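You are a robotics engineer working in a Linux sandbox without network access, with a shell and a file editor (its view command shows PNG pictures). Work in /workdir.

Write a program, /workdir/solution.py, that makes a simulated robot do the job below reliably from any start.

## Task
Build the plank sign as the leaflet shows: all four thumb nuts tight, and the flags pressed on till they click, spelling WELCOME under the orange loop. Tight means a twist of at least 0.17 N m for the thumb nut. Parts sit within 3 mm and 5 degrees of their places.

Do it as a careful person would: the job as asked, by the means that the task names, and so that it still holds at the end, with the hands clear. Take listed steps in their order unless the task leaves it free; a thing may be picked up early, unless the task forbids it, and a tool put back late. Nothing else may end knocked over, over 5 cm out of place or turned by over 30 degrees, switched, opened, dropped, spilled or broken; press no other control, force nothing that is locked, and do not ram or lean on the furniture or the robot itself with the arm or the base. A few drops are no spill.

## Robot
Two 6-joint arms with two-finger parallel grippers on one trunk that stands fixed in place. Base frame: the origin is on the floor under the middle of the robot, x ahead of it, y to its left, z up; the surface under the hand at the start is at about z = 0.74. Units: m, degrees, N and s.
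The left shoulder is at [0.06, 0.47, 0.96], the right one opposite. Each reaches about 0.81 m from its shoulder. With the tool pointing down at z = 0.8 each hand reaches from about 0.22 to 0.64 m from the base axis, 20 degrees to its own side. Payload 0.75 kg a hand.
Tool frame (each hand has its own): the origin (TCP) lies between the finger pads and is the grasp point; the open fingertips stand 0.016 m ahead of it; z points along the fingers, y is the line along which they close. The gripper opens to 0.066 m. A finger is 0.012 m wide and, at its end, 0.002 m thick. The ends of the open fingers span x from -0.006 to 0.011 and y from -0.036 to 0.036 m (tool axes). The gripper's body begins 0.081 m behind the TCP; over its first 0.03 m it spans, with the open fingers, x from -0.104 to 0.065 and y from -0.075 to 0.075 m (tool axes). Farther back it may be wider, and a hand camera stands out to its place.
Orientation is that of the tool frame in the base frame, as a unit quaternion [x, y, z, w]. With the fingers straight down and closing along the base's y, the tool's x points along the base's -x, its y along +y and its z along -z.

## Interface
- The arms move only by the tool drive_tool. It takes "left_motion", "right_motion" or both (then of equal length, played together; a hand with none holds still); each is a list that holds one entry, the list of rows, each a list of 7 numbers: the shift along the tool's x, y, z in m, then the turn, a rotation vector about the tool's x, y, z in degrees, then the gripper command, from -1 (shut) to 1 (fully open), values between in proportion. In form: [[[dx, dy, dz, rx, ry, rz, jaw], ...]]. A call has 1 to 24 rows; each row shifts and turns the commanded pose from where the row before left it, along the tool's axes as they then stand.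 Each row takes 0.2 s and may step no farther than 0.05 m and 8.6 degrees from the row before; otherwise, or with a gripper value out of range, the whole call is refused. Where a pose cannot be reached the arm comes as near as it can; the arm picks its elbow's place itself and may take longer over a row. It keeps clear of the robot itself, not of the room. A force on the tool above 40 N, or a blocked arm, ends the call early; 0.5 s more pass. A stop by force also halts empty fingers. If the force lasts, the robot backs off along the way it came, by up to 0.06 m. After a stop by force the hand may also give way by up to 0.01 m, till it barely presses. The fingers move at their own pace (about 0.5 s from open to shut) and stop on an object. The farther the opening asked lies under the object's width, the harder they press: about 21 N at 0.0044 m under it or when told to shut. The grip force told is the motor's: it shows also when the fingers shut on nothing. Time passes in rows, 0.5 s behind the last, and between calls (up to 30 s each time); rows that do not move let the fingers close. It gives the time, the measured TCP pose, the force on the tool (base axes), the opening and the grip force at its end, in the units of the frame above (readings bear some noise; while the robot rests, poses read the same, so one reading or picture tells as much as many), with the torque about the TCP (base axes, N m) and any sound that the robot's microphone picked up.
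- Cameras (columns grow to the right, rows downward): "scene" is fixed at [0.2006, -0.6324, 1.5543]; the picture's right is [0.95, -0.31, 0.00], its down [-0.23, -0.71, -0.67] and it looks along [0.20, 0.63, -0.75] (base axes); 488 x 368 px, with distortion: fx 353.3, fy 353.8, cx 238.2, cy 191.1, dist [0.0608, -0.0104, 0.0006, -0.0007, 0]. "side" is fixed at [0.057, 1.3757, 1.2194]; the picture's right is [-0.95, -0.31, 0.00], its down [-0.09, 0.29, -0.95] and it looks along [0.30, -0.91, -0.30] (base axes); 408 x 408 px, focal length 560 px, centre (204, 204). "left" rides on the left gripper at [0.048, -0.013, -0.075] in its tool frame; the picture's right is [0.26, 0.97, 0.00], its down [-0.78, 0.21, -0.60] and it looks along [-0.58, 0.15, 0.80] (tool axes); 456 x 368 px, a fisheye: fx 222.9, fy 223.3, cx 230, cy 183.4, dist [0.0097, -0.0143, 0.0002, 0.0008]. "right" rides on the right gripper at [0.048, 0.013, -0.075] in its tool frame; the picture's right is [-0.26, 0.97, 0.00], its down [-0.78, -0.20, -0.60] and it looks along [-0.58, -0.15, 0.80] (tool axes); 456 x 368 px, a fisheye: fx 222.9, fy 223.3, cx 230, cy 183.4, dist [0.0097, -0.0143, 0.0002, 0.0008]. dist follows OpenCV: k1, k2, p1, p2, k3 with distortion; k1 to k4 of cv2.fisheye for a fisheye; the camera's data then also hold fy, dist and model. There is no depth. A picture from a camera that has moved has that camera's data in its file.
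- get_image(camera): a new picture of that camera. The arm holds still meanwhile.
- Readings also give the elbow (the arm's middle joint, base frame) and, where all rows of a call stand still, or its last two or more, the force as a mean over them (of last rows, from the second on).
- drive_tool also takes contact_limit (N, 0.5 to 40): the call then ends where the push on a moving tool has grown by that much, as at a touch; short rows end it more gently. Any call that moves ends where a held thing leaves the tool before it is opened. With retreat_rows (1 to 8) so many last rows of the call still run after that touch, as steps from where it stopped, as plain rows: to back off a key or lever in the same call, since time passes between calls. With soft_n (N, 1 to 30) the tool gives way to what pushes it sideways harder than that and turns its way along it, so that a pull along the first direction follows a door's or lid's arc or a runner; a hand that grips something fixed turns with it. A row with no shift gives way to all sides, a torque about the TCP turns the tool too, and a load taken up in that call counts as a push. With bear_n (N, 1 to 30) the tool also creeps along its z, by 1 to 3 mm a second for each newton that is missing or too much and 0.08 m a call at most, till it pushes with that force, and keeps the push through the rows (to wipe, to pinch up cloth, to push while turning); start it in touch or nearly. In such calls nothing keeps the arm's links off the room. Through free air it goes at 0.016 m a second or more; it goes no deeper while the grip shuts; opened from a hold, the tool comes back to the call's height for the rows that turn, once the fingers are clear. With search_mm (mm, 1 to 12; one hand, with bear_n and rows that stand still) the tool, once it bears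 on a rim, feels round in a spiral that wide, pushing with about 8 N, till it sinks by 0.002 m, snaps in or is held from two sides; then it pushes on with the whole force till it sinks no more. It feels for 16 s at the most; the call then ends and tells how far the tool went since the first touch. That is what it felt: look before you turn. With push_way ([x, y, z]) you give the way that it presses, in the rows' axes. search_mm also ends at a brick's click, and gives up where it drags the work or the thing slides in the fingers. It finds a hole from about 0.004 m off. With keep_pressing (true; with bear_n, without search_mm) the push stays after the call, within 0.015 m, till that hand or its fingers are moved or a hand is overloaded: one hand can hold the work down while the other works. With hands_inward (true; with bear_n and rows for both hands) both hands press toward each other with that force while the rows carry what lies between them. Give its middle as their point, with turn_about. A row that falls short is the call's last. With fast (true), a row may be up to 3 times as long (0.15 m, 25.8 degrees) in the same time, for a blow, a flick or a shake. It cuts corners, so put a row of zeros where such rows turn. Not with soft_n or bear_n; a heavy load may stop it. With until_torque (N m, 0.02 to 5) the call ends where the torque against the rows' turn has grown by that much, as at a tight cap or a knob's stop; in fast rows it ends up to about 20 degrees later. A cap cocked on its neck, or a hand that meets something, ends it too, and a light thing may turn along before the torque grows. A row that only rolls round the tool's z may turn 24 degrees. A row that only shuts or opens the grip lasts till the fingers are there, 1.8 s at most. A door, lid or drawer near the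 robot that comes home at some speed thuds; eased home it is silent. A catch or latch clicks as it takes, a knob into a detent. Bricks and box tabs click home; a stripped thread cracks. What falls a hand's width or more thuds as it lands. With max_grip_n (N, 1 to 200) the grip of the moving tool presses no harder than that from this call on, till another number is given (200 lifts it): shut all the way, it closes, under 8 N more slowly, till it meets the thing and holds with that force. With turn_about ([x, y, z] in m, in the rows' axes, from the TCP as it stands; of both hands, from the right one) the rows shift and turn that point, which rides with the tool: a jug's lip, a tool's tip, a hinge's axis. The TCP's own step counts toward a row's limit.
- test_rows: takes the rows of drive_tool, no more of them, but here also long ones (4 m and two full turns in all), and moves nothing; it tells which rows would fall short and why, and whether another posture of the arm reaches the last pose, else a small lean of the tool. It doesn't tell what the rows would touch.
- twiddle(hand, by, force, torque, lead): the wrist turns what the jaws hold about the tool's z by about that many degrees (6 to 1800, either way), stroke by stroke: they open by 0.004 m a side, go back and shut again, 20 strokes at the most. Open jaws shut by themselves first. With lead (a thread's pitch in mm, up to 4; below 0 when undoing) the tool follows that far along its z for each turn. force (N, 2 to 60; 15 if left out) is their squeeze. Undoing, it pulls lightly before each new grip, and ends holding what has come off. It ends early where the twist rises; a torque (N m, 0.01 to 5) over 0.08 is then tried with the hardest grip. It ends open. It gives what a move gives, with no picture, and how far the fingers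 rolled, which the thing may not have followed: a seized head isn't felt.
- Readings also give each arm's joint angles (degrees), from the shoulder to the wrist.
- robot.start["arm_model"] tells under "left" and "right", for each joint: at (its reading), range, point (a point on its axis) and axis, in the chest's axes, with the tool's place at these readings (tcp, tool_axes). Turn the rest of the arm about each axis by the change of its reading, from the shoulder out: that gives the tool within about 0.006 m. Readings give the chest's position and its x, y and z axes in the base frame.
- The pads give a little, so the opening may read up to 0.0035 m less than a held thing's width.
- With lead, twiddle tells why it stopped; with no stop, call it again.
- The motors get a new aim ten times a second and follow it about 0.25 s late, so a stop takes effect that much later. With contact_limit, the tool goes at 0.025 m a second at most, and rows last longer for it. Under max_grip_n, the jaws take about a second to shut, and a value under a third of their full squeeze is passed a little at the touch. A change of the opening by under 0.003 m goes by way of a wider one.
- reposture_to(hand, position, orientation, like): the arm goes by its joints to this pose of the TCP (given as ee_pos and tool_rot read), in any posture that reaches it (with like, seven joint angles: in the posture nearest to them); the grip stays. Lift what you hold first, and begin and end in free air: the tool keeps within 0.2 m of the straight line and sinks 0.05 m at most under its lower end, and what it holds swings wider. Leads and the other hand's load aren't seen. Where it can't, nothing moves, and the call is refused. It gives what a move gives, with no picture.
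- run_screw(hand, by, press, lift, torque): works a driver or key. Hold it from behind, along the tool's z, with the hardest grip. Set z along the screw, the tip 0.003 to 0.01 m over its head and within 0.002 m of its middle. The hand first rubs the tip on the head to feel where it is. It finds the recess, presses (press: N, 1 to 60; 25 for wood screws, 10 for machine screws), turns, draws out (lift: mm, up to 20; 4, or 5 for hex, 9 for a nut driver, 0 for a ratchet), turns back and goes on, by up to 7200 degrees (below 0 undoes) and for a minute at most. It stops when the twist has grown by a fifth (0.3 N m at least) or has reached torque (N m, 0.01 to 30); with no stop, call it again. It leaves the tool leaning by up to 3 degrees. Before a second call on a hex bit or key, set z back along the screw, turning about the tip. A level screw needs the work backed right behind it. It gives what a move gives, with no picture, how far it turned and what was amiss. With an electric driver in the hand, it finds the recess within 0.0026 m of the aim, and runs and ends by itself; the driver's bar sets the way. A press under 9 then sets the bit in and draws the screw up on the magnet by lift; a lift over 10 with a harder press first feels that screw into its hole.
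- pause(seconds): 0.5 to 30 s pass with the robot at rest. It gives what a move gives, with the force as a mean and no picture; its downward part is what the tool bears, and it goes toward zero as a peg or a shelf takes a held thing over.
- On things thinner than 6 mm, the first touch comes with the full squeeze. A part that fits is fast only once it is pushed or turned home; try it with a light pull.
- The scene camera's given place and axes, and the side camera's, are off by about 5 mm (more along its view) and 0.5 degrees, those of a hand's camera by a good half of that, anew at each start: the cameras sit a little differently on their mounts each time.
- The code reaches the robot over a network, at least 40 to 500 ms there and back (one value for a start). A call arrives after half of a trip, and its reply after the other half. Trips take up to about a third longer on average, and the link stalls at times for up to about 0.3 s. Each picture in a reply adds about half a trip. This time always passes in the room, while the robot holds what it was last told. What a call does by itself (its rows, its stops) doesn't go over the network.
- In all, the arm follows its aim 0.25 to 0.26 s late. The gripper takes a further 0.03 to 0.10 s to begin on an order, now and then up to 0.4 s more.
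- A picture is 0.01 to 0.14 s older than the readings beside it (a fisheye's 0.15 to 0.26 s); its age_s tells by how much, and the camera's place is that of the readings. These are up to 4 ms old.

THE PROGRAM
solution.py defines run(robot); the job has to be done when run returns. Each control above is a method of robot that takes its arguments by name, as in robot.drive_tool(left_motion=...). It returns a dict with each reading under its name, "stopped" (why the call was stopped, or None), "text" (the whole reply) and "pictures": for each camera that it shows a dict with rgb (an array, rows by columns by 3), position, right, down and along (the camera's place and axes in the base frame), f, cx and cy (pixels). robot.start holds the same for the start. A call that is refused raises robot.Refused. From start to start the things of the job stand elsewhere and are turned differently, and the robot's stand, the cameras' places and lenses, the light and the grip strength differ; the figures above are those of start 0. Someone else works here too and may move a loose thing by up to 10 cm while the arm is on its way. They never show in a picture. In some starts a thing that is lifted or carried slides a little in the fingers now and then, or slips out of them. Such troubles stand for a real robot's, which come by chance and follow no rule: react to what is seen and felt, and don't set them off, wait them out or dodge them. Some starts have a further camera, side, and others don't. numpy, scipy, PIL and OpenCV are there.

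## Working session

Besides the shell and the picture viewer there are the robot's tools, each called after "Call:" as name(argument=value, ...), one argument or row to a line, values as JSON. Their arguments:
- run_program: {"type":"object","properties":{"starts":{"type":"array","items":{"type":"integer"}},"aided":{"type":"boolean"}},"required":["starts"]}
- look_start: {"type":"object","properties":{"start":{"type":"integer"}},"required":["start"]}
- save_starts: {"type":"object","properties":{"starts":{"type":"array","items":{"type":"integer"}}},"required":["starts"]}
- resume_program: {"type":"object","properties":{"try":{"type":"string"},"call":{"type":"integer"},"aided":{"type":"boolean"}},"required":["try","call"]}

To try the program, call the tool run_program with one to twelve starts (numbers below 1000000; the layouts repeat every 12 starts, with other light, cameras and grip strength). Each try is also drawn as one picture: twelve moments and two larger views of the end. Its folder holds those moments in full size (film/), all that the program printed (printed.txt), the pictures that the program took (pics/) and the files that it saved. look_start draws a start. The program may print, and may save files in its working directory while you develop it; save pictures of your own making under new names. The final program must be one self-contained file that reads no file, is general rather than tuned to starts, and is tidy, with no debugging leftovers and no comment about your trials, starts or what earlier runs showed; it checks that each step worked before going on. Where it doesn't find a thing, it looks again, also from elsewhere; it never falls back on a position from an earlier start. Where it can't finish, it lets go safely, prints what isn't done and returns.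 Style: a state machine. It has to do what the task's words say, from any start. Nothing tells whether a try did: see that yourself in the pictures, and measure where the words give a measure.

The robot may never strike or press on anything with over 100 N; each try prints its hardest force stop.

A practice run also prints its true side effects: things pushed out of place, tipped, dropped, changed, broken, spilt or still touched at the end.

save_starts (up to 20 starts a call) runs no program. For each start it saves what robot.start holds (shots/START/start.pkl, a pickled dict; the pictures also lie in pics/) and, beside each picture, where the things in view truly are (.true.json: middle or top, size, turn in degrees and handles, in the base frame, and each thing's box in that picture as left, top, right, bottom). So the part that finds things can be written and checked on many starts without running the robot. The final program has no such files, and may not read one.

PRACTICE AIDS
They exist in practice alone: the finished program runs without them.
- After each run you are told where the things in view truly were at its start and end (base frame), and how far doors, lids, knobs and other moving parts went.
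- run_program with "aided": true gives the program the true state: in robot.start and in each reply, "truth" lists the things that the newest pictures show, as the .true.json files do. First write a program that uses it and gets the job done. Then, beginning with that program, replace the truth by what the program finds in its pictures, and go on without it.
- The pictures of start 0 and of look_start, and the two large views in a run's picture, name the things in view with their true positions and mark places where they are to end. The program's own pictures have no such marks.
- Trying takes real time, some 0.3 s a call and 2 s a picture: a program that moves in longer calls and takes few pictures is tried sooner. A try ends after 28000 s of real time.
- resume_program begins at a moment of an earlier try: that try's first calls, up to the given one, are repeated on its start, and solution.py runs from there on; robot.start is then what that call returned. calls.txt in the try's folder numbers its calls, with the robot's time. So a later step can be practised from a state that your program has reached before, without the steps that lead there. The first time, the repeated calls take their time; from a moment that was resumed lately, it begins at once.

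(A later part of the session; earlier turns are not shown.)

```bash
cd /workdir; cat src/arm.py src/kin.py
```

```text
FRICTION = np.radians([0.07, 0.78, 0.4, 0.12, 0.15, 0.1])
SAG = np.radians([0, -1.05, -0.47, 0, 0.1, 0])
JOINT_ROOM = np.radians([4, 0.5, 4, 4, 4, 4])
TRIM = 0.5 * DEG
WRIST_STIFFNESS = 0.16 / DEG
SWEEP_ROWS = 22
LOOSE = (1.5, 1.5, 1.5, 0.5, 0.5, 0.5)
WRIST, OPENING, TIP = 0.2, 66 * MM, 16 * MM
NEAREST, REACH, FARTHEST, SPAN = 0.24, 0.575, 0.594, 0.606
CLEAR = TABLE + 0.058
FLIP = down((0, 0, 0))
HAND_BODIES = [(Shape(box(34, 76), 0.040), 0.004, -0.024), (Shape(box(56, 124), 0.056), 0.0, -0.080),
               (Shape(box(190, 150), 0.080), -0.03, -0.155)]


class Trouble(Exception):
    """A step did not go as it should."""


class Arm:
    """One arm. Poses are those that the tool truly has, as far as the calibration knows."""

    def __init__(self, robot, side):
        self.robot, self.side = robot, side
        self.outward = 1 if side == 'left' else -1
        self.chain = Chain(robot.start['arm_model'][side], np.array(robot.start['chest position']))
        self.shoulder = self.chain.point[1]
        self.clockwise = np.sign(self.chain.axis[5] @ self.chain.home[:3, 2])
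        self.nominal_mount = inv(self.chain.home) @ View(robot.start['pictures'][side]).T
        self.mount = self.nominal_mount.copy()
        self.errors = np.zeros(12)
        self.jaw, self.held, self.wood, self.clicks, self.partner = 1.0, None, np.zeros(2), 0, None
        self.bodies = [Thing('hand', shape, pose(FLIP[:3, :3], (x, 0, z)), self) for shape, x, z in HAND_BODIES]
        self.halted(robot.start)

    def ask(self, control, **arguments):
        """Calls one of the robot's controls, and counts the catches that are heard to take or to come undone."""
        reply = getattr(self.robot, control)(**arguments)
        heard = reply.get('heard') or ''
        self.clicks += heard.count('snap') + heard.count('click') - heard.count('pop')
        return reply

    def read(self, reply):
        self.reply = reply
        self.reading = pose(Rot.from_quat(reply[self.side + '_tool_rot']).as_matrix(), reply[self.side + '_ee_pos'])
        rough = np.radians(np.array(reply[self.side + '_joint angles'])[self.chain.used])
        self.joints = self.exact_joints(self.reading, rough)
        self.width = reply[self.side + '_width']
        self.force = np.array(reply[self.side + '_contact_force'])
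        self.twist = reply[self.side + '_wrist_torque'][2]

    def exact_joints(self, reading, rough):
        joints = self.chain.inverse(reading, rough)
        return rough if joints is None or np.abs(joints - rough).max() > 3 * DEG else joints

    def halted(self, reply):
        """After a stop the robot aims anew, about where the arm stands."""
        self.read(reply)
        self.lead, self.adrift = np.zeros(6), True
        self.command = self.joints + self.offset(self.joints, self.lead)
        self.aim = self.chain.forward(self.command)[0]
        self.resume()

    def anchor(self):
        """Rows count from the robot's own aim, which it does not tell; a move by the joints makes that aim known."""
        self.command = self.joints + self.offset(self.joints, self.lead)
        self.aim = self.chain.forward(self.command)[0]
        self.read(self.ask('reposture_to', hand=self.side, position=self.aim[:3, 3].tolist(),
                           orientation=Rot.from_matrix(self.aim[:3, :3]).as_quat().tolist(),
                           like=list(self.reply[self.side + '_joint angles'])))
        self.adrift = False
        self.resume()

    def offset(self, joints, lead):
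        """How far the aim has to lie from the joints; at the shoulder, sag and friction grow with the reach."""
        reach = np.linalg.norm((self.chain.forward(joints)[0][:3, 3] - self.shoulder)[:2])
        return (lead + SAG) * [1, reach / 0.45, 1, 1, 1, 1]

    def resume(self, trimmed=False):
        """Takes the present place as the beginning of the next move; trimmed, the aim keeps its offset from it."""
        self.goal = self.joints.copy()
        most = TRIM * trimmed
        self.trim = np.clip(self.command - self.joints - self.offset(self.joints, self.lead), -most, most)

    def forward(self, joints):
        """The true pose at these joint readings, and how it changes with the twelve calibration errors."""
        T, J = self.chain.forward(joints + self.errors[:6])
        lever = np.c_[J, np.eye(6)[:, :3], np.r_[T[:3, :3], np.zeros((3, 3))]]
        T[:3, 3] += lever[:3, 6:] @ self.errors[6:]
        return T, lever

    def inverse(self, T, seed):
        flange = pose(T[:3, :3], T[:3, 3] - self.errors[6:9] - T[:3, :3] @ self.errors[9:])
        joints = self.chain.inverse(flange, seed + self.errors[:6])
        return None if joints is None else joints - self.errors[:6]

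    @property
    def tool(self):
        return self.forward(self.joints)[0]

    @property
    def target(self):
        return self.forward(self.goal)[0]

    def seen_in(self, view):
        return view.tool if view is not None and view.arm is self else self.tool

    def stretch(self, T):
        return np.linalg.norm(T[..., :3, 3] - WRIST * T[..., :3, 2] - self.shoulder, axis=-1)

    def stoop(self, T):
        """About how far the upper arm leans from the vertical, apart from a constant."""
        stretch = self.stretch(T)
        height = T[..., 2, 3] - WRIST * T[..., 2, 2] - self.shoulder[2]
        return np.arccos(height / stretch) - np.arccos(np.minimum(stretch / SPAN, 1))

    def strain(self, T, farthest):
        """What speaks against each of these poses: it grows toward the limits of the joints, and is infinite beyond."""
        stretch, roll = self.stretch(T), np.abs(self.swing_and_roll(T)[1])
        spare = self.chain.range[1, 1] - self.chain.at[1] - self.stoop(T) + self.stoop(self.chain.home)
        cost = (np.maximum(stretch - 0.55, 0) / 0.02) ** 2 + np.maximum(3 - spare / (2 * DEG), 0) ** 2 + 0.3 * (roll / np.pi) ** 2
        return np.where((stretch > NEAREST + 0.01) & (stretch < farthest) & (spare > 0.8 * DEG) & (roll < 168 * DEG), cost, np.inf)

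    def swing_and_roll(self, T):
        """About where the first and the last joint stand for poses with the hand about upright."""
        out, home = T[..., :3, 3] - WRIST * T[..., :3, 2] - self.shoulder, self.chain.home[:3, 3] - self.shoulder
        swing = np.arctan2(out[..., 1], out[..., 0]) - np.arctan2(home[1], home[0])
        roll = (heading(T) - heading(self.chain.home) - swing) * np.sign(self.chain.axis[5, 2])
        return self.chain.at[0] + swing * self.chain.axis[0, 2], wrapped(self.chain.at[5] + roll)

    def posture(self, T):
        """Joint readings for a pose with the hand about upright, or None where the arm does not get there."""
        if not NEAREST < self.stretch(T) < FARTHEST:
            return None
        seed = self.chain.at.copy()
        seed[[0, 5]] = self.swing_and_roll(T)
        joints = self.inverse(T, seed)
        if joints is None:
            return None
        joints[5] = wrapped(joints[5])
        room = np.minimum(joints - self.chain.range[:, 0], self.chain.range[:, 1] - joints)
        return joints if (room > JOINT_ROOM).all() and joints[4] > 12 * DEG else None

    def line(self, T, step=0.03, start=None):
        """Joint readings along the straight way to a pose."""
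        start = self.goal if start is None else start
        end = self.posture(T)
        if end is None:
            raise Trouble(f'the {self.side} hand does not reach {T[:3, 3].round(3)}')
        begin = self.forward(start)[0]
        middle = self.forward((start + end) / 2)[0]
        turn = sum(np.linalg.norm(difference(middle, other)[3:]) for other in (begin, T))
        count = int(max(np.linalg.norm(T[:3, 3] - begin[:3, 3]) / step, turn / (6.5 * DEG))) + 1
        path = []
        for share in np.arange(1, count + 1) / count:
            between = start + share * (end - start)
            wanted = pose(self.forward(between)[0][:3, :3], begin[:3, 3] + share * (T[:3, 3] - begin[:3, 3]))
            joints = self.inverse(wanted, between) if self.stretch(wanted) < FARTHEST + 4 * MM else None
            path.append(between if joints is None else joints)
        return path

    def row(self, shift, turn):
        """The robot takes a row to 0.1 mm and 0.01 degrees, and its aim is reckoned on in the same way."""
        shift, turn = np.round(shift, 4), np.round(turn / DEG, 2)
        self.aim = self.aim @ pose(rotation(turn * DEG), shift)
        return [*shift.tolist(), *turn.tolist(), self.jaw]

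    def rows_to(self, joints, lead):
        self.goal, self.lead, self.command = joints, lead, joints + self.offset(joints, lead) + self.trim
        wanted, rows = self.chain.forward(self.command)[0], []
        way = difference(wanted, self.aim)
        for left in range(int(max(np.linalg.norm(way[:3]) / 0.049, np.linalg.norm(way[3:]) / (8.5 * DEG))) + 1, 0, -1):
            step = inv(self.aim) @ wanted
            rows.append(self.row(step[:3, 3] / left, rotvec(step[:3, :3]) / left))
        return rows

    def still(self, count):
        return [[0.0] * 6 + [self.jaw]] * count

    def follow(self, path):
        """Drives through joint readings; each joint's aim leads it by what its friction holds back."""
        rows = []
        for joints in path:
            self.trim = self.trim * np.exp(-np.abs(joints - self.goal) / (5 * DEG))
            rows += self.rows_to(joints, np.clip(self.lead + 8 * (joints - self.goal), -FRICTION, FRICTION))
        rows += self.still(2)
        for first in range(0, len(rows), 24):
            self.drive(rows[first:first + 24])

    def drive(self, rows):
        reply = self.ask('drive_tool', **{self.side + '_motion': [rows]})
        self.read(reply)
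        if reply['stopped'] or 'out of reach' in reply['text']:
            self.halted(reply)
            self.partner.halted(reply)
            raise Trouble(reply['stopped'] or f'the {self.side} hand fell short')

    def move(self, T, step=0.03):
        self.follow(self.line(T, step))

    def shift(self, by, step=0.03):
        self.move(pose(None, by) @ self.target, step)

    def way_up(self, height):
        """The way straight up to a height of the TCP; at the end of the reach it draws the hand in a little."""
        here = self.target
        if here[2, 3] > height - 2 * MM:
            return [self.goal]
        above = raised(here, height - here[2, 3])
        inward = lift(unit((self.shoulder - here[:3, 3])[:2]))
        return self.line(pose(None, inward * max(self.stretch(above) - FARTHEST + 4 * MM, 0)) @ above, 0.015)

    def travel(self, T):
        """Goes up, across and down to a pose, so that the fingers and their load pass over all that lies about."""
        load = self.held.shape.height + 0.05 * self.held.shape.radius if self.held else 0
        height = max(CLEAR + TIP + load, T[2, 3])
        if self.adrift:
            self.follow(self.way_up(height + 0.02))
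            self.anchor()
        path = self.way_up(height)
        path += path[-1:] + self.line(raised(T, height - T[2, 3]), 0.03 if self.held else 0.045, path[-1])
        self.follow(path + path[-1:] + self.line(T, 0.015, path[-1]))

    def park(self):
        home = down((0.3, 0.45 * self.outward, 0.98))
        if np.linalg.norm(home[:3, 3] - self.target[:3, 3]) > 0.02:
            path = self.way_up(CLEAR + 0.05)
            self.follow(path + self.line(home, 0.045, path[-1]))
        if self.adrift:
            self.anchor()

    def nudge(self, twist, leeway):
        """A small correction from where the tool stands, by the joints that give it with the least turning."""
        self.resume(True)
        before, J = self.joints, self.forward(self.joints)[1][:, :6] / leeway[:, None]
        change = np.zeros(6)
        for _ in range(3):
            cost = np.where(change * self.lead < 0, 4.0, 1.0) / (0.6 * DEG) ** 2
            change = np.linalg.solve(J.T @ J + np.diag(cost), J.T @ (twist / leeway))
        moving = np.abs(change) > 0.025 * DEG
        limit = np.where(moving, np.sign(change) * FRICTION, self.lead)
        self.drive(self.rows_to(before + change, self.lead + 0.85 * (limit - self.lead)) + self.still(1))
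        stuck = moving & ((self.joints - before) * np.sign(change) < 0.4 * np.abs(change))
        self.lead = np.where(stuck, 0.7 * limit, limit)

    def creep(self, T, leeway, tries=8):
        """Takes out what the arm's weight and friction leave of the way to a pose."""
        leeway = np.array(leeway) * UNITS
        for n in range(tries):
            miss = difference(T, self.tool)
            if (np.abs(miss) < leeway * (1 + 0.15 * n)).all():
                break
            self.nudge(miss, leeway)
        self.resume(True)

    def settle(self, T, leeway=LOOSE, step=0.01):
        self.move(T, step)
        self.creep(T, leeway)

    def wiggle(self, end, tight, radius, yaw, pace):
        """Sinks to a pose while the tool sweeps to and fro. Over the last, tight stretch it may come to rest sooner."""
        middle = self.target
        depth, stalled, phase = (middle - end)[2, 3], 0.0, 0.0
        for _ in range(int(depth / pace) + 8):
            path, left = [self.goal], (self.tool - end)[2, 3]
            if left < 0.7 * MM or stalled > 3 * MM:
                break
            sink = min(left, pace if left < tight + 3 * MM else 2 * MM)
            way = difference(end, middle) * sink / left
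            way[2] = -sink
            for _ in range(SWEEP_ROWS):
                phase, middle = phase + 30 * DEG, shifted(middle, way / SWEEP_ROWS)
                lean = radius / (WRIST + TIP) * np.sin(phase) * np.array([np.cos(0.22 * phase), np.sin(0.22 * phase), 0])
                turn = rotation(lean + UP * yaw * np.clip(1 - left / depth, 0, 1) * np.sin(1.37 * phase))
                joints = self.inverse(middle @ pose(turn, (turn[:, 2] - UP) * WRIST), path[-1])
                path.append(path[-1] if joints is None else joints)
            self.follow(path[1:])
            above = (self.tool - end)[2, 3]
            stalled = max(stalled + sink - (left - above), 0) * (above < tight + 2 * MM)
        self.move(middle, 1 * MM)

    def bear_down(self, force, farthest):
        """Presses down step by step till something clicks or the force is reached; tells whether either came."""
        clicks = self.clicks
        for _ in range(int(farthest / (2 * MM))):
            self.shift(-2 * MM * UP, 1 * MM)
            if self.clicks > clicks or self.force[2] > force:
                return True
        return False

    def ease(self):
        self.resume()
        self.lead = np.zeros(6)
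        self.follow([self.goal])

    @property
    def rolled(self):
        """The last joint's command, counted clockwise for a hand that points down."""
        return self.command[5] * self.clockwise

    @property
    def wound_up(self):
        """The twist with which the last joint pulls clockwise, from how far it lags behind its command."""
        return (self.command - self.joints)[5] * self.clockwise * WRIST_STIFFNESS

    def roll_to(self, angle, lean=(0, 0, 0)):
        """Turns the last joint. That shakes the other joints loose, so they are eased but for a slight lean."""
        turn = angle - self.rolled
        count = int(abs(turn) / (23.5 * DEG)) + 1
        self.resume()
        joints = self.joints + np.linalg.lstsq(self.forward(self.joints)[1][:, :6], np.r_[lean, 0, 0, 0], rcond=1e-3)[0]
        rows = self.rows_to(np.r_[joints[:5], self.command[5]], np.zeros(6))
        self.goal[5] = self.command[5] = angle * self.clockwise
        self.drive(rows + [self.row(np.zeros(3), UP * turn / count) for _ in range(count)] + self.still(1))

    def aim_jaws(self, width):
        self.jaw = float(np.clip(2 * width / OPENING - 1, -1, 1))

    def grip(self, width):
        if self.wound_up > 0.35:
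            self.ease()
        self.aim_jaws(width)
        self.drive(self.still(1))

    def picture(self):
        view = View(self.ask('get_image', camera=self.side)['pictures'][self.side], self)
        self.joints = view.joints
        return view
import numpy as np
from scipy.spatial.transform import Rotation as Rot

MM, DEG = 0.001, np.pi / 180
UNITS = np.array([MM] * 3 + [DEG] * 3)
UP = np.array([0.0, 0.0, 1.0])


def unit(v):
    return np.asarray(v, float) / (np.linalg.norm(v) + 1e-12)


def rotation(vector):
    return Rot.from_rotvec(vector).as_matrix()


def rotvec(matrix):
    return Rot.from_matrix(matrix).as_rotvec()


def pose(R=None, p=(0, 0, 0)):
    T = np.eye(4)
    T[:3, 3] = p
    if R is not None:
        T[:3, :3] = R
    return T


def inv(T):
    return pose(T[:3, :3].T, -T[:3, :3].T @ T[:3, 3])


def apply(T, points):
    return np.asarray(points, float) @ T[:3, :3].T + T[:3, 3]


def flat(x, y, z, yaw=0.0):
    return pose(rotation(UP * np.radians(yaw)), (x, y, z))


def wrapped(angle):
    return (angle + np.pi) % (2 * np.pi) - np.pi


def heading(T):
    """The turn of a frame about the vertical, taken from its y axis."""
    return np.arctan2(-T[..., 0, 1], T[..., 1, 1])


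def shifted(T, twist):
    return pose(rotation(twist[3:]) @ T[:3, :3], T[:3, 3] + twist[:3])


def difference(T, base):
    return np.r_[T[:3, 3] - base[:3, 3], rotvec(T[:3, :3] @ base[:3, :3].T)]


def lift(xy, z=0.0):
    xy = np.asarray(xy, float)
    return np.concatenate([xy, np.broadcast_to(z, xy.shape[:-1])[..., None]], -1)


def raised(T, by):
    return pose(None, UP * by) @ T


def level(T, z=None):
    return flat(T[0, 3], T[1, 3], T[2, 3] if z is None else z, heading(T) / DEG)


def stance(T):
    """A pose made level, unless it clearly leans."""
    return T if T[2, 2] < np.cos(6 * DEG) else level(T)


def down(p, yaw=0.0, pitch=0.0, roll=0.0):
    R = Rot.from_euler('ZYX', [yaw, -pitch, roll], degrees=True).as_matrix()
    return pose(R @ np.diag([-1.0, 1.0, -1.0]), p)


class Chain:
    """Forward and inverse kinematics of one arm, from the robot's own model."""

    def __init__(self, model, chest):
        used = [i for i, (low, high) in enumerate(model['range']) if high > low]
        self.used = used
        self.at = np.radians(np.array(model['at'])[used])
        self.range = np.radians(np.array(model['range'])[used])
        self.point = np.array(model['point'])[used] + chest
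        self.axis = np.array([unit(model['axis'][i]) for i in used])
        self.home = pose(Rot.from_matrix(np.array(model['tool_axes']).T).as_matrix(), np.array(model['tcp']) + chest)

    def forward(self, q):
        T, points, axes = np.eye(4), [], []
        for R, point, axis in zip(rotation(self.axis * (q - self.at)[:, None]), self.point, self.axis):
            points.append(apply(T, point))
            axes.append(T[:3, :3] @ axis)
            T = T @ pose(R, point - R @ point)
        T = T @ self.home
        axes = np.array(axes)
        return T, np.vstack([np.cross(axes, T[:3, 3] - np.array(points)).T, axes.T])

    def inverse(self, T, q):
        q = q.copy()
        for _ in range(40):
            now, J = self.forward(q)
            e = np.r_[T[:3, 3] - now[:3, 3], rotvec(T[:3, :3] @ now[:3, :3].T)]
            if np.abs(e).max() < 1e-6:
                return q
            step = np.linalg.solve(J.T @ J + 1e-6 * np.eye(6), J.T @ e)
            q += step * min(1.0, 0.4 / np.abs(step).max())
        return None
```

```bash
cd /workdir; cat src/fit.py src/find.py
```

```text
OUTLINE, FOOT, CREASE, IN_HOLE, ON_POST = range(5)


def tint(rgb):
    """Colour apart from brightness: red against green, and blue against green."""
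    light = np.log(np.maximum(rgb, 0) + 10)
    return np.stack([light[..., 0] - light[..., 1], light[..., 2] - light[..., 1]], -1)


def edge_points(shape, eye, focal, holes=True):
    """Points on the edges that are seen from the eye: place, tangent, a point just inside, kind, blur in pixels."""
    rows = []

    def add(P, tangent, inward, kind, doubt=0.0):
        rows.append(np.c_[P, np.broadcast_to(tangent, P.shape), P + 0.2 * MM * inward, np.full(len(P), kind),
                          np.broadcast_to(doubt, len(P))])

    def pixels(P, step, tangent):
        ray = P - eye
        across = np.cross(ray, tangent)
        return focal * np.abs(across @ step) / np.linalg.norm(across, axis=1) / np.linalg.norm(ray, axis=1)

    for a, side, length, normal in zip(shape.outline, shape.sides, shape.lengths, lift(shape.normals)):
        count = max(1, int(length / (3 * MM)))
        P = lift(a + side * ((np.arange(count) + 0.5) / count)[:, None])
        tangent = lift(side / length)
        if (eye - P[0]) @ normal < 0:
            add(P, tangent, -normal, OUTLINE)
            continue
        wall = pixels(P, UP * shape.wall, tangent)
        wide = wall > 3.5
        add(P[wide], tangent, -normal, CREASE)
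        add(P[wide] - UP * shape.wall, tangent, UP, FOOT, 0.3)
        add(P[~wide] - UP * shape.wall * 0.6, tangent, -normal, OUTLINE, wall[~wide] * 0.6)
    around = lift(ring(1.0, 12))
    for centre in shape.holes if holes else ():
        add(lift(centre) + around * shape.hole_radius, np.cross(UP, around), around, IN_HOLE)
    for x, y, height, tip in shape.posts:
        levels, radii = np.array([0, height - 2 * (POST - tip), height]), np.array([POST, POST, tip])
        ray = unit([x, y, height / 2] - eye)
        side = unit(np.cross(UP, ray))
        normals = np.delete(ring(1.0, 12), (0, 6), 0) @ [side, np.cross(ray, side)]
        span = np.linalg.norm(normals[:, :2], axis=1, keepdims=True)
        outermost = (levels * normals[:, 2:] + radii * span).argmax(1)
        add(lift([x, y] + radii[outermost, None] * normals[:, :2] / span, levels[outermost]), np.cross(ray, normals),
            -normals, ON_POST, 0.3)
        shank = np.arange(1 * MM, levels[1], 1.5 * MM / np.hypot(*ray[:2]))
        for outward in (side, -side):
            add(lift(np.tile([x, y], (len(shank), 1)), shank) + outward * POST, np.cross(ray, side), -outward, ON_POST)
    rows = np.vstack(rows)
    return rows[:, :3], rows[:, 3:6], rows[:, 6:9], rows[:, 9].astype(int), rows[:, 10]


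def find_edges(view, X, tangents, inner, reach, masked=True):
    """Looks across each expected edge; gives its strongest steps with the colours on both sides."""
    at = view.project(X)
    along = view.project(X + 0.2 * MM * tangents) - at
    spacing = np.linalg.norm(along, axis=1) * 15
    along /= np.linalg.norm(along, axis=1)[:, None] + 1e-12
    normal = np.c_[along[:, 1], -along[:, 0]]
    normal *= np.where(((view.project(inner) - at) * normal).sum(1) > 0, -1, 1)[:, None]
    steps = np.arange(-reach - 2.5, reach + 2.6, 0.5)
    line = at[:, None] + steps[:, None] * normal[:, None]
    colour = sum(sample(view.rgb, line + k * along[:, None], cv2.INTER_CUBIC) for k in (-1.2, 0, 1.2)) / 3
    clear = (sample(view.clear, line)[:, 5:-5] > 0.99) | (not masked)
    light = np.sqrt(np.maximum(colour, 0) + 10)
    strength = np.linalg.norm(light[:, 7:-3] - light[:, 3:-7], axis=2)
    soft = np.minimum(np.linalg.norm(light[:, 10:] - light[:, 7:-3], axis=2),
                      np.linalg.norm(light[:, 3:-7] - light[:, :-10], axis=2))
    peak = np.zeros_like(clear)
    peak[:, 1:-1] = (strength[:, 1:-1] > strength[:, :-2]) & (strength[:, 1:-1] >= strength[:, 2:])
    sharp = np.maximum(strength - 0.8 * soft, 0) * (peak & clear)
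    best = np.argsort(-sharp, 1)[:, :max(4, reach // 4)].clip(1, strength.shape[1] - 2)
    row = np.arange(len(X))[:, None]
    rise = np.linalg.norm(colour[:, 7:-3] - colour[:, 3:-7], axis=2)
    a, b, c = (rise[row, best + k] for k in (-1, 0, 1))
    offset = steps[5:-5][best] + 0.25 * np.clip((a - c) / np.minimum(a - 2 * b + c, -1e-9), -3, 3)
    return dict(at=at, normal=normal, offset=offset, strength=sharp[row, best], spacing=spacing,
                inside=colour[row, best + 1], outside=colour[row, best + 9])


class Edges:
    """The edges of one thing in one picture."""

    def __init__(self, view, thing, others, reach):
        self.view, self.thing, self.count = view, thing, 0
        frame = inv(view.T) @ thing.seen_in(view)
        eye = inv(frame)[:3, 3]
        if eye[2] < 0.01:
            return
        P, tangent, inner, kind, doubt = edge_points(thing.shape, eye, view.f[0], not thing.mounted)
        X = apply(frame, P)
        keep = (X[:, 2] > 0.02) & (sample(view.clear, view.project(X)) > 0.99)
        for other in others:
            if other is not thing and keep.any() and not (other.name == 'hand' and other.parent is view.arm):
                into = inv(other.seen_in(view)) @ view.T
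                keep &= ~other.shape.hides(into[:3, 3], apply(into, X), 1.5 * MM)
        self.count = int(keep.sum())
        if not self.count:
            return
        self.P, self.kind, self.doubt = P[keep], kind[keep], doubt[keep]
        found = find_edges(view, X[keep], tangent[keep] @ frame[:3, :3].T, apply(frame, inner[keep]), reach)
        self.normal = found['normal']
        self.place = (found['at'] * self.normal).sum(1)[:, None] + found['offset']
        self.share = np.where(self.kind < IN_HOLE, np.minimum(1, found['spacing'] / 4), 0.7)
        self.counted = self.share * (np.isin(self.kind, (OUTLINE, IN_HOLE)) | (thing.shape is not NUT))
        self.merit = self.judge(found, frame)
        self.noise = view.grain / (found['strength'] + 1e-3)

    def judge(self, found, frame):
        view, thing = self.view, self.thing
        inside, outside = tint(found['inside']), tint(found['outside'])
        merit = np.minimum(found['strength'] / (3 * view.grain), 1) ** 2 * np.sqrt(found['strength'])
        face = view.project(apply(frame, self.P[self.kind <= CREASE] * [0.8, 0.6, 0]))
        face = face[sample(view.clear, face) > 0.99] if len(face) else face
        brighter = found['inside'].sum(2) > found['outside'].sum(2)
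        if thing.shape is BOARD:
            greyer = (inside - outside) @ [-0.6, 0.8]
            on_wood = (np.abs(inside - outside).max(2) < 0.12) & (found['outside'].sum(2) > 0.65 * found['inside'].sum(2))
            off_the_brink = (self.P @ thing.seen_in(view)[0, :3] > -0.05)[:, None]
            gates = [on_wood | off_the_brink, 1.05 - brighter, 0.05 + brighter, 1, np.clip(0.3 + greyer * 6, 0.05, 1)]
            return merit * np.choose(self.kind[:, None], gates)
        if len(face) > 3:
            own = np.median(tint(sample(view.rgb, face)), axis=0)
            spread = 0.12 + 0.3 * np.linalg.norm(own)
            like_in, like_out = (np.exp(-0.5 * ((side - own) ** 2).sum(2) / spread ** 2) for side in (inside, outside))
            outline = 0.03 + like_in * (1.05 - like_out)
            brass = np.clip((inside - outside) @ [3, -5], 0, 1)
            gates = [outline, outline, 0.03 + 0.5 * like_in * like_out, like_in * brighter, like_out * brass]
            merit = merit * np.choose(self.kind[:, None], gates)
        return merit

    def misses(self):
        """Distances in pixels to the edges found, how they change with a shift, and the points in the base frame."""
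        view = self.view
        world = apply(self.thing.seen_in(view), self.P)
        X = apply(inv(view.T), world)
        at = (view.project(X) * self.normal).sum(1)
        slope = np.stack([(view.project(X + 1e-5 * axis) * self.normal).sum(1) - at for axis in view.T[:3, :3]], 1)
        return at[:, None] - self.place, slope / 1e-5, world

    def equations(self, slack):
        """The same for the best edge at each point, weighted by the trust in it."""
        miss, slope, world = self.misses()
        variance = 0.16 + self.doubt[:, None] ** 2 + np.minimum(self.noise, 3) ** 2
        near = 1 / (1 + miss ** 2 / (slack ** 2 + 2 * variance))
        vote = self.merit * near ** 2
        row, best = np.arange(len(miss)), vote.argmax(1)
        trust = vote[row, best] / (vote.sum(1) + 0.02) * near[row, best] ** 2
        self.miss = miss[row, best]
        self.hit = (np.abs(self.miss) < 1.2 + self.doubt) & (self.merit[row, best] > 0.08)
        weight = np.sqrt(self.share * trust / (variance[row, best] + 0.1 * slack ** 2))
        return self.miss * weight, slope * weight[:, None], world


def jump(view, things, others, reach=32):
    """The pose of the first thing, which bears the rest, after the level shift and turn that most edges vote for."""
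    root = things[0]
    groups = [group for group in (Edges(view, thing, others, reach) for thing in things) if group.count]
    if not groups:
        return root.local
    miss, slope, world = (np.concatenate(column) for column in zip(*(group.misses() for group in groups)))
    merit = np.concatenate([np.minimum(group.merit, 1) * group.share[:, None] for group in groups])
    steps = np.arange(-reach, reach + 1)
    votes = (merit[..., None] * np.exp(-0.5 * ((miss[..., None] + steps) / 1.8) ** 2)).max(1)
    votes[:, [0, -1]] = 0
    frame = root.base_in(view)[:3, :3]
    lever = np.c_[slope @ frame[:, :2], np.cross(world - root.seen_in(view)[:3, 3], slope) @ frame[:, 2]]
    spread, fine = root.spread[[0, 1, 5]], np.array([1, 1, 1.6 / root.shape.radius]) * MM
    counts = (2.5 * spread / fine).astype(int)
    trials = (np.indices(2 * counts + 1).reshape(3, -1).T - counts) * fine
    score = np.zeros(len(trials))
    for row, change in zip(votes, lever):
        score += row.take((trials @ change + reach + 0.5).astype(int), mode='clip')
    x, y, yaw = trials[(score * (1 - 0.01 * ((trials / spread) ** 2).sum(1))).argmax()]
    return shifted(root.local, np.array([x, y, 0, 0, 0, yaw]))


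def adjust(views, things, reaches, others=(), shared=None):
    """Moves the things, and a little the cameras, till the modelled edges lie on those in the pictures.

    shared maps an arm to the spread of the unknowns that all of its pictures have in common (see View.lever).
    """
    shared = shared or {}
    slots, size = {}, 0
    for key, width in [(t, 6) for t in things] + [(v, 6) for v in views] + [(a, len(s)) for a, s in shared.items()]:
        slots[key] = slice(size, size + width)
        size += width
    common = {arm: np.zeros(len(spread)) for arm, spread in shared.items()}
    own = {view: np.zeros(6) for view in views}
    for view in views:
        view.correct(np.zeros(6))
    for reach in reaches:
        groups = [Edges(view, thing, list(things) + list(others), reach) for view in views for thing in things]
        groups = [group for group in groups if group.count]
        for slack in np.geomspace(0.7 * reach, max(0.2 * reach, 0.5), 4):
            H, g = np.zeros((size, size)), np.zeros(size)

            def add(where, J, r):
                H[np.ix_(where, where)] += J.T @ J
                g[where] += J.T @ r

            index = np.arange(size)
            for thing in things:
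                add(index[slots[thing]], *thing.expectation())
            for view in views:
                add(index[slots[view]], np.diag(1 / view.spread), own[view] / view.spread)
            for arm, spread in shared.items():
                add(index[slots[arm]], np.diag(1 / spread), common[arm] / spread)
            for group in groups:
                r, slope, world = group.equations(slack)
                view, thing, blocks = group.view, group.thing, []
                while thing in slots:
                    frame = thing.base_in(view)[:3, :3]
                    arm = world - thing.seen_in(view)[:3, 3]
                    blocks.append((thing, np.c_[slope @ frame, np.cross(arm, slope) @ frame]))
                    thing = thing.parent
                if view.arm is None or thing is not view.arm:
                    J = -np.c_[slope, np.cross(world - view.tool[:3, 3], slope)]
                    blocks += [(view, J)] + ([(view.arm, J @ view.lever)] if view.arm in shared else [])
                add(np.concatenate([index[slots[key]] for key, _ in blocks]), np.hstack([J for _, J in blocks]), r)
            step = -np.linalg.solve(H, g)
            for thing in things:
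                thing.local = shifted(thing.local, step[slots[thing]])
            for arm in shared:
                common[arm] += step[slots[arm]]
            for view in views:
                own[view] += step[slots[view]]
                view.correct(own[view] + (view.lever @ common[view.arm] if view.arm in shared else 0))
    covariance = np.linalg.inv(H)
    for thing in things:
        mine = [group for group in groups if group.thing is thing]
        thing.support = sum(group.counted.sum() for group in mine)
        thing.match = sum((group.counted * group.hit).sum() for group in mine) / max(thing.support, 1e-6)
        thing.error = np.sqrt(np.diag(covariance)[slots[thing]])
    for view in views:
        view.groups = [group for group in groups if group.view is view]
        view.error = np.sqrt(np.diag(covariance)[slots[view]])
    return common


def track(views, group, fitted, others):
    """Fits things from where they are expected, or from farther off if that fits clearly better.

    The first of the group bears the rest of it. Gives the share of the group's edges that were seen.
    """
    def fit(poses, reaches, judged):
        for thing, local in zip(fitted, poses):
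            thing.local = local
        adjust(views, fitted, reaches, others)
        return share_seen(judged), [thing.local for thing in fitted]

    def fit_best(usual, unusual, reaches, judged, margin):
        share, poses = max([(0, None)] + [fit(start, reaches, judged) for start in unusual], key=lambda found: found[0])
        if share > fit(usual, reaches, judged)[0] + margin:
            fit(poses, reaches, judged)

    near = [thing.local for thing in fitted]
    far = [jump(views[0], group, fitted + others)] + near[1:]
    leap = np.abs(difference(far[0], near[0])) @ [1, 1, 0, 0, 0, group[0].shape.radius]
    fit_best(near, [far] if leap > 2.5 * MM else [], (10, 7, 5, 3, 3), group, 0.03)
    *rest, last = [thing.local for thing in fitted]
    if fitted[-1].shape is NUT and fitted[-1].match < 0.8:
        wall_for_rim = [rest + [last @ flat(0, 0, rise)] for rise in (-5 * MM, 5 * MM)]
        fit_best(rest + [last], wall_for_rim, (4, 3, 3), fitted[-1:], 0.08)
    return share_seen(group)


def share_seen(things):
    return sum(thing.support * thing.match for thing in things) / (sum(thing.support for thing in things) + 1)


class Thing:
    """Something on the table. Its pose is kept in the frame of its parent: the table (None), the board or a hand."""

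    def __init__(self, name, shape, local, parent=None):
        self.name, self.shape, self.parent, self.mounted = name, shape, parent, False
        self.score = self.support = self.match = 0.0
        self.lay(local)

    def base_in(self, view):
        return np.eye(4) if self.parent is None else self.parent.seen_in(view)

    def seen_in(self, view):
        return self.base_in(view) @ self.local

    @property
    def T(self):
        return self.seen_in(None)

    @property
    def corners(self):
        return apply(self.T, lift(self.shape.outline))

    def distance(self, places):
        """How far places lie outside its outline, seen from above."""
        T = self.T
        return self.shape.distance(apply(inv(T), lift(np.asarray(places)[..., :2], T[2, 3])))

    def lay(self, local):
        """Gives it a pose, and takes the height and slant of that pose as those at which it rests."""
        self.local, self.rest = local, inv(level(local, 0)) @ local

    def expect(self, local, spread):
        self.local, self.expected, self.spread = local, local, np.array(spread) * UNITS

    def expect_resting(self, spread):
        self.expect(level(self.local, 0) @ self.rest, spread)

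    def expectation(self):
        return np.diag(1 / self.spread), difference(self.local, self.expected) / self.spread


FINGER_EDGES = np.array([[(9.34, 2.67, 15), (16.33, 15.58, -18)], [(8, 0, 16.12), (-2.5, 0, 15.16)],
                         [(-0.5, 0, 15), (-11.74, 3.02, -17)]]) * MM


def mount_shift(views):
    """How far a hand's camera sits from its given place, from the outlines of the open fingers in its pictures."""
    share = np.linspace(0.15, 0.85, 10)[:, None, None]
    ends = FINGER_EDGES + [0, views[0].width / 2, 0]
    points = (ends[:, 0] * (1 - share) + ends[:, 1] * share).reshape(-1, 3)
    tangents = np.tile([unit(b - a) for a, b in ends], (len(share), 1))
    inner = points + 0.005 * ([3 * MM, 4 * MM + views[0].width / 2, 0] - points)
    points, tangents, inner = (np.vstack([a, a * [1, -1, 1]]) for a in (points, tangents, inner))
    mount, shift = views[0].arm.nominal_mount, np.zeros(3)
    for reach in (22, 14, 8, 4, 3):
        frame = inv(pose(None, shift) @ mount)
        X, slopes, misses = apply(frame, points), [], []
        for view in views:
            found = find_edges(view, X, tangents @ frame[:3, :3].T, apply(frame, inner), reach, masked=False)
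            dark = found['inside'].sum(2)
            merit = found['strength'] * (found['inside'].max(2) < 80) * (found['outside'].sum(2) > 2 * dark)
            row, best = np.arange(len(X)), merit.argmax(1)
            slope = np.stack([((view.project(X - 1e-5 * axis) - found['at']) * found['normal']).sum(1) / 1e-5
                              for axis in frame[:3, :3].T], 1)
            good = merit[row, best] > 1
            slopes.append(slope[good])
            misses.append(found['offset'][row, best][good])
        slope, miss, step = np.vstack(slopes), np.concatenate(misses), np.zeros(3)
        for slack in np.geomspace(reach, 0.5, 6):
            weighted = slope / (1 + ((miss - slope @ step) / slack) ** 2)[:, None] ** 2
            step = np.linalg.solve(weighted.T @ slope + np.eye(3) * 1e5, weighted.T @ miss)
        shift += step
    return shift
from scipy.optimize import linear_sum_assignment

WHOLE_TABLE = (0.19, -0.66), (0.78, 0.76)
OVAL = ring(1.0, 16) * [8.5, 12] + [0, 2.5]
STROKES = {'W': [(-10, 14), (-5, -9), (0, 8), (5, -9), (10, 14)], 'L': [(-7, 14), (-7, -9), (8, -9)],
           'E': [(8, 14), (-7, 14), (-7, 2.5), (6, 2.5), (-7, 2.5), (-7, -9), (8, -9)],
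           'C': OVAL[2:15], 'O': np.r_[OVAL, OVAL[:1]], 'M': [(-9, -9), (-9, 14), (0, -3), (9, 14), (9, -9)]}
TINTS = {'purple plank': (0.14, 0.94), 'black plank': (-0.17, 0.33), 'green plank': (-0.47, -0.42),
         'strap': (0.38, -0.31), 'tray': (-0.2, 0.35), 'board': (0.06, -0.06),
         'W': (0.41, -0.4), 'E': (-0.13, 0.16), 'L': (0.21, 0.99), 'C': (-0.47, -0.52), 'O': (0, -0.64), 'M': (0.42, 0.64)}


def mean_over(weights):
    return weights / weights.sum()


def gap_to_line(points, line):
    line = np.asarray(line, float)
    a, along = line[:-1], np.diff(line, axis=0)
    offset = points[..., None, :2] - a
    share = np.clip((offset * along).sum(-1) / (along ** 2).sum(-1), 0, 1)
    return np.linalg.norm(offset - share[..., None] * along, axis=-1).min(-1)


def table_tint(views):
    grid = Grid((0.27, -0.5), (0.65, 0.6), 5 * MM)
    flats = [grid.flatten(view, TABLE) for view in views]
    return np.median([np.median(tint(image[detail > 0.1]), axis=0) for image, detail in flats], axis=0)


class Mosaic:
    """What several pictures show at a given height over the table: tint against the table's, dark spots and edges."""

    grid = Grid(*WHOLE_TABLE, 1.6 * MM)

    def __init__(self, views, height):
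        self.height = np.broadcast_to(height, self.grid.size)
        layers, total = 0, 1e-9
        for view in views:
            image, detail = self.grid.flatten(view, height)
            image = cv2.GaussianBlur(image, (0, 0), 0.6)
            a, b = (cv2.Sobel(np.sqrt(image + 10), -1, *order, scale=1 / 8) for order in ((0, 1), (1, 0)))
            strength = (a * a + b * b).sum(2) + 0.05
            light = np.log(image.mean(2) + 10)
            dark = cv2.GaussianBlur(light, (0, 0), 3) - light
            share = cv2.erode(detail, np.ones((3, 3))) ** 2
            layers = layers + share[..., None] * np.dstack([
                tint(image) - view.arm.wood, dark, (a * a - b * b).sum(2) / strength, 2 * (a * b).sum(2) / strength])
            total = total + share
        layers = (layers / total[..., None]).astype(np.float32)
        self.tint, self.dark, self.edges = layers[..., :2], layers[..., 2], (layers[..., 3], layers[..., 4])
        self.seen = total > 1e-4

    def like(self, name):
        own = np.array(TINTS[name])
        spread = 0.1 + 0.2 * np.linalg.norm(own)
        return (np.exp(-0.5 * ((self.tint - own) ** 2).sum(2) / spread ** 2) * self.seen).astype(np.float32)

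    def scan(self, shape, span, marks, allowed, count):
        """The best places for a shape. marks gives, for points in its frame, pairs of a layer and its weights."""
        cell = self.grid.cell
        half = int((shape.radius + 10 * MM) / cell)
        around = lift(np.moveaxis(np.indices((2 * half + 1,) * 2) - half, 0, -1) * cell)
        step = min(7 * MM / shape.radius, 8 * DEG)
        blur = np.hypot(1.3 * MM, np.linalg.norm(around, axis=2) * step / 3)
        yaws, scores = np.arange(0, span * DEG, step), []
        for yaw in yaws:
            local = around @ rotation(UP * yaw)
            gaps = local[..., :2] @ shape.normals.T - shape.offsets
            rim = mean_over(np.exp(-0.5 * (gaps.max(2) / blur) ** 2) / blur)
            way = 2 * (np.arctan2(*shape.normals.T[::-1])[gaps.argmax(2)] + yaw)
            terms = [*zip(self.edges, (rim * np.cos(way), rim * np.sin(way))), *marks(local, gaps.max(2))]
            scores.append(sum(cv2.filter2D(layer, -1, weights.astype(np.float32), borderType=cv2.BORDER_CONSTANT)
                              for layer, weights in terms))
        best, found = np.where(allowed, np.max(scores, axis=0), -1), []
        for _ in range(count):
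            at = np.unravel_index(best.argmax(), best.shape)
            T = flat(*self.grid.places[at], self.height[at], yaws[np.argmax([score[at] for score in scores])] / DEG)
            found.append((float(best[at]), T))
            best[shape.distance(apply(inv(T), lift(self.grid.places))) < 12 * MM] = -1
        return found

    def painted(self, name, shape, allowed, count=1):
        like = self.like(name)

        def marks(local, gap):
            return [(like, mean_over(gap < -2 * MM) - 0.7 * mean_over((gap > 3 * MM) & (gap < 9 * MM)))]

        return self.scan(shape, 360 if shape is ARROW else 180, marks, allowed, count)

    def boards(self, allowed):
        wood, red = self.like('board'), np.clip(self.tint[..., 0], -0.1, 0.3)

        def marks(local, gap):
            off = gap_to_line(local, LOOP[1:-1])
            return [(wood, 0.5 * mean_over(gap < 0)),
                    (red, 3 * (mean_over(off < 2.5 * MM) - mean_over((off > 5 * MM) & (off < 10 * MM) & (gap > 0))))]

        return self.scan(BOARD, 360, marks, allowed, 1)

    def slide(self, T, parts):
        """The board's pose after the shift along its length with which the colours of its parts agree best."""
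        shifts = np.arange(-0.05, 0.05, 1 * MM)[:, None, None] * T[:3, 0]
        score = 0
        for part in parts:
            face = Grid(part.shape.outline.min(0), part.shape.outline.max(0), 2.5 * MM).places.reshape(-1, 2)
            score += self.grid.lookup(self.like(part.name), apply(T @ part.local, lift(face)) + shifts).mean(1)
        return pose(None, shifts[cv2.GaussianBlur(score, (0, 0), 2).argmax(), 0]) @ T

    def nuts(self, allowed, count):
        def marks(local, gap):
            radius = np.linalg.norm(local, axis=2)
            return [(np.minimum(self.dark, 0.15), 2 * (mean_over(radius < 2.5 * MM) - mean_over(np.abs(gap + 6 * MM) < 2 * MM)))]

        return self.scan(NUT, 1, marks, allowed, count)

    def flags(self, letters, allowed):
        """One place for each of these letters, by outline, colour and strokes."""
        places = self.scan(FLAG, 360, lambda local, gap: [], allowed, len(letters) + 8)
        face = Grid((-13 * MM, -16 * MM), (13 * MM, 18 * MM), 1 * MM).places
        merits = []
        for letter in letters:
            ink = np.exp(-0.5 * (gap_to_line(face / MM, STROKES[letter]) / 1.8) ** 2) * (-1 if letter == 'L' else 1)
            like, row = self.like(letter), []
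            for outline, T in places:
                spots = apply(T, lift(face))
                writing = max(np.corrcoef(ink.ravel(), self.grid.lookup(self.dark, spots + nudge).ravel() + 1e-9 * ink.ravel())[0, 1]
                              for nudge in lift(np.r_[ring(1.5 * MM, 6), [[0, 0]]]))
                row.append(outline + 0.7 * writing + 0.5 * np.percentile(self.grid.lookup(like, spots), 70))
            merits.append(row)
        return [(merits[row][column], places[column][1]) for row, column in zip(*linear_sum_assignment(merits, True))]
```

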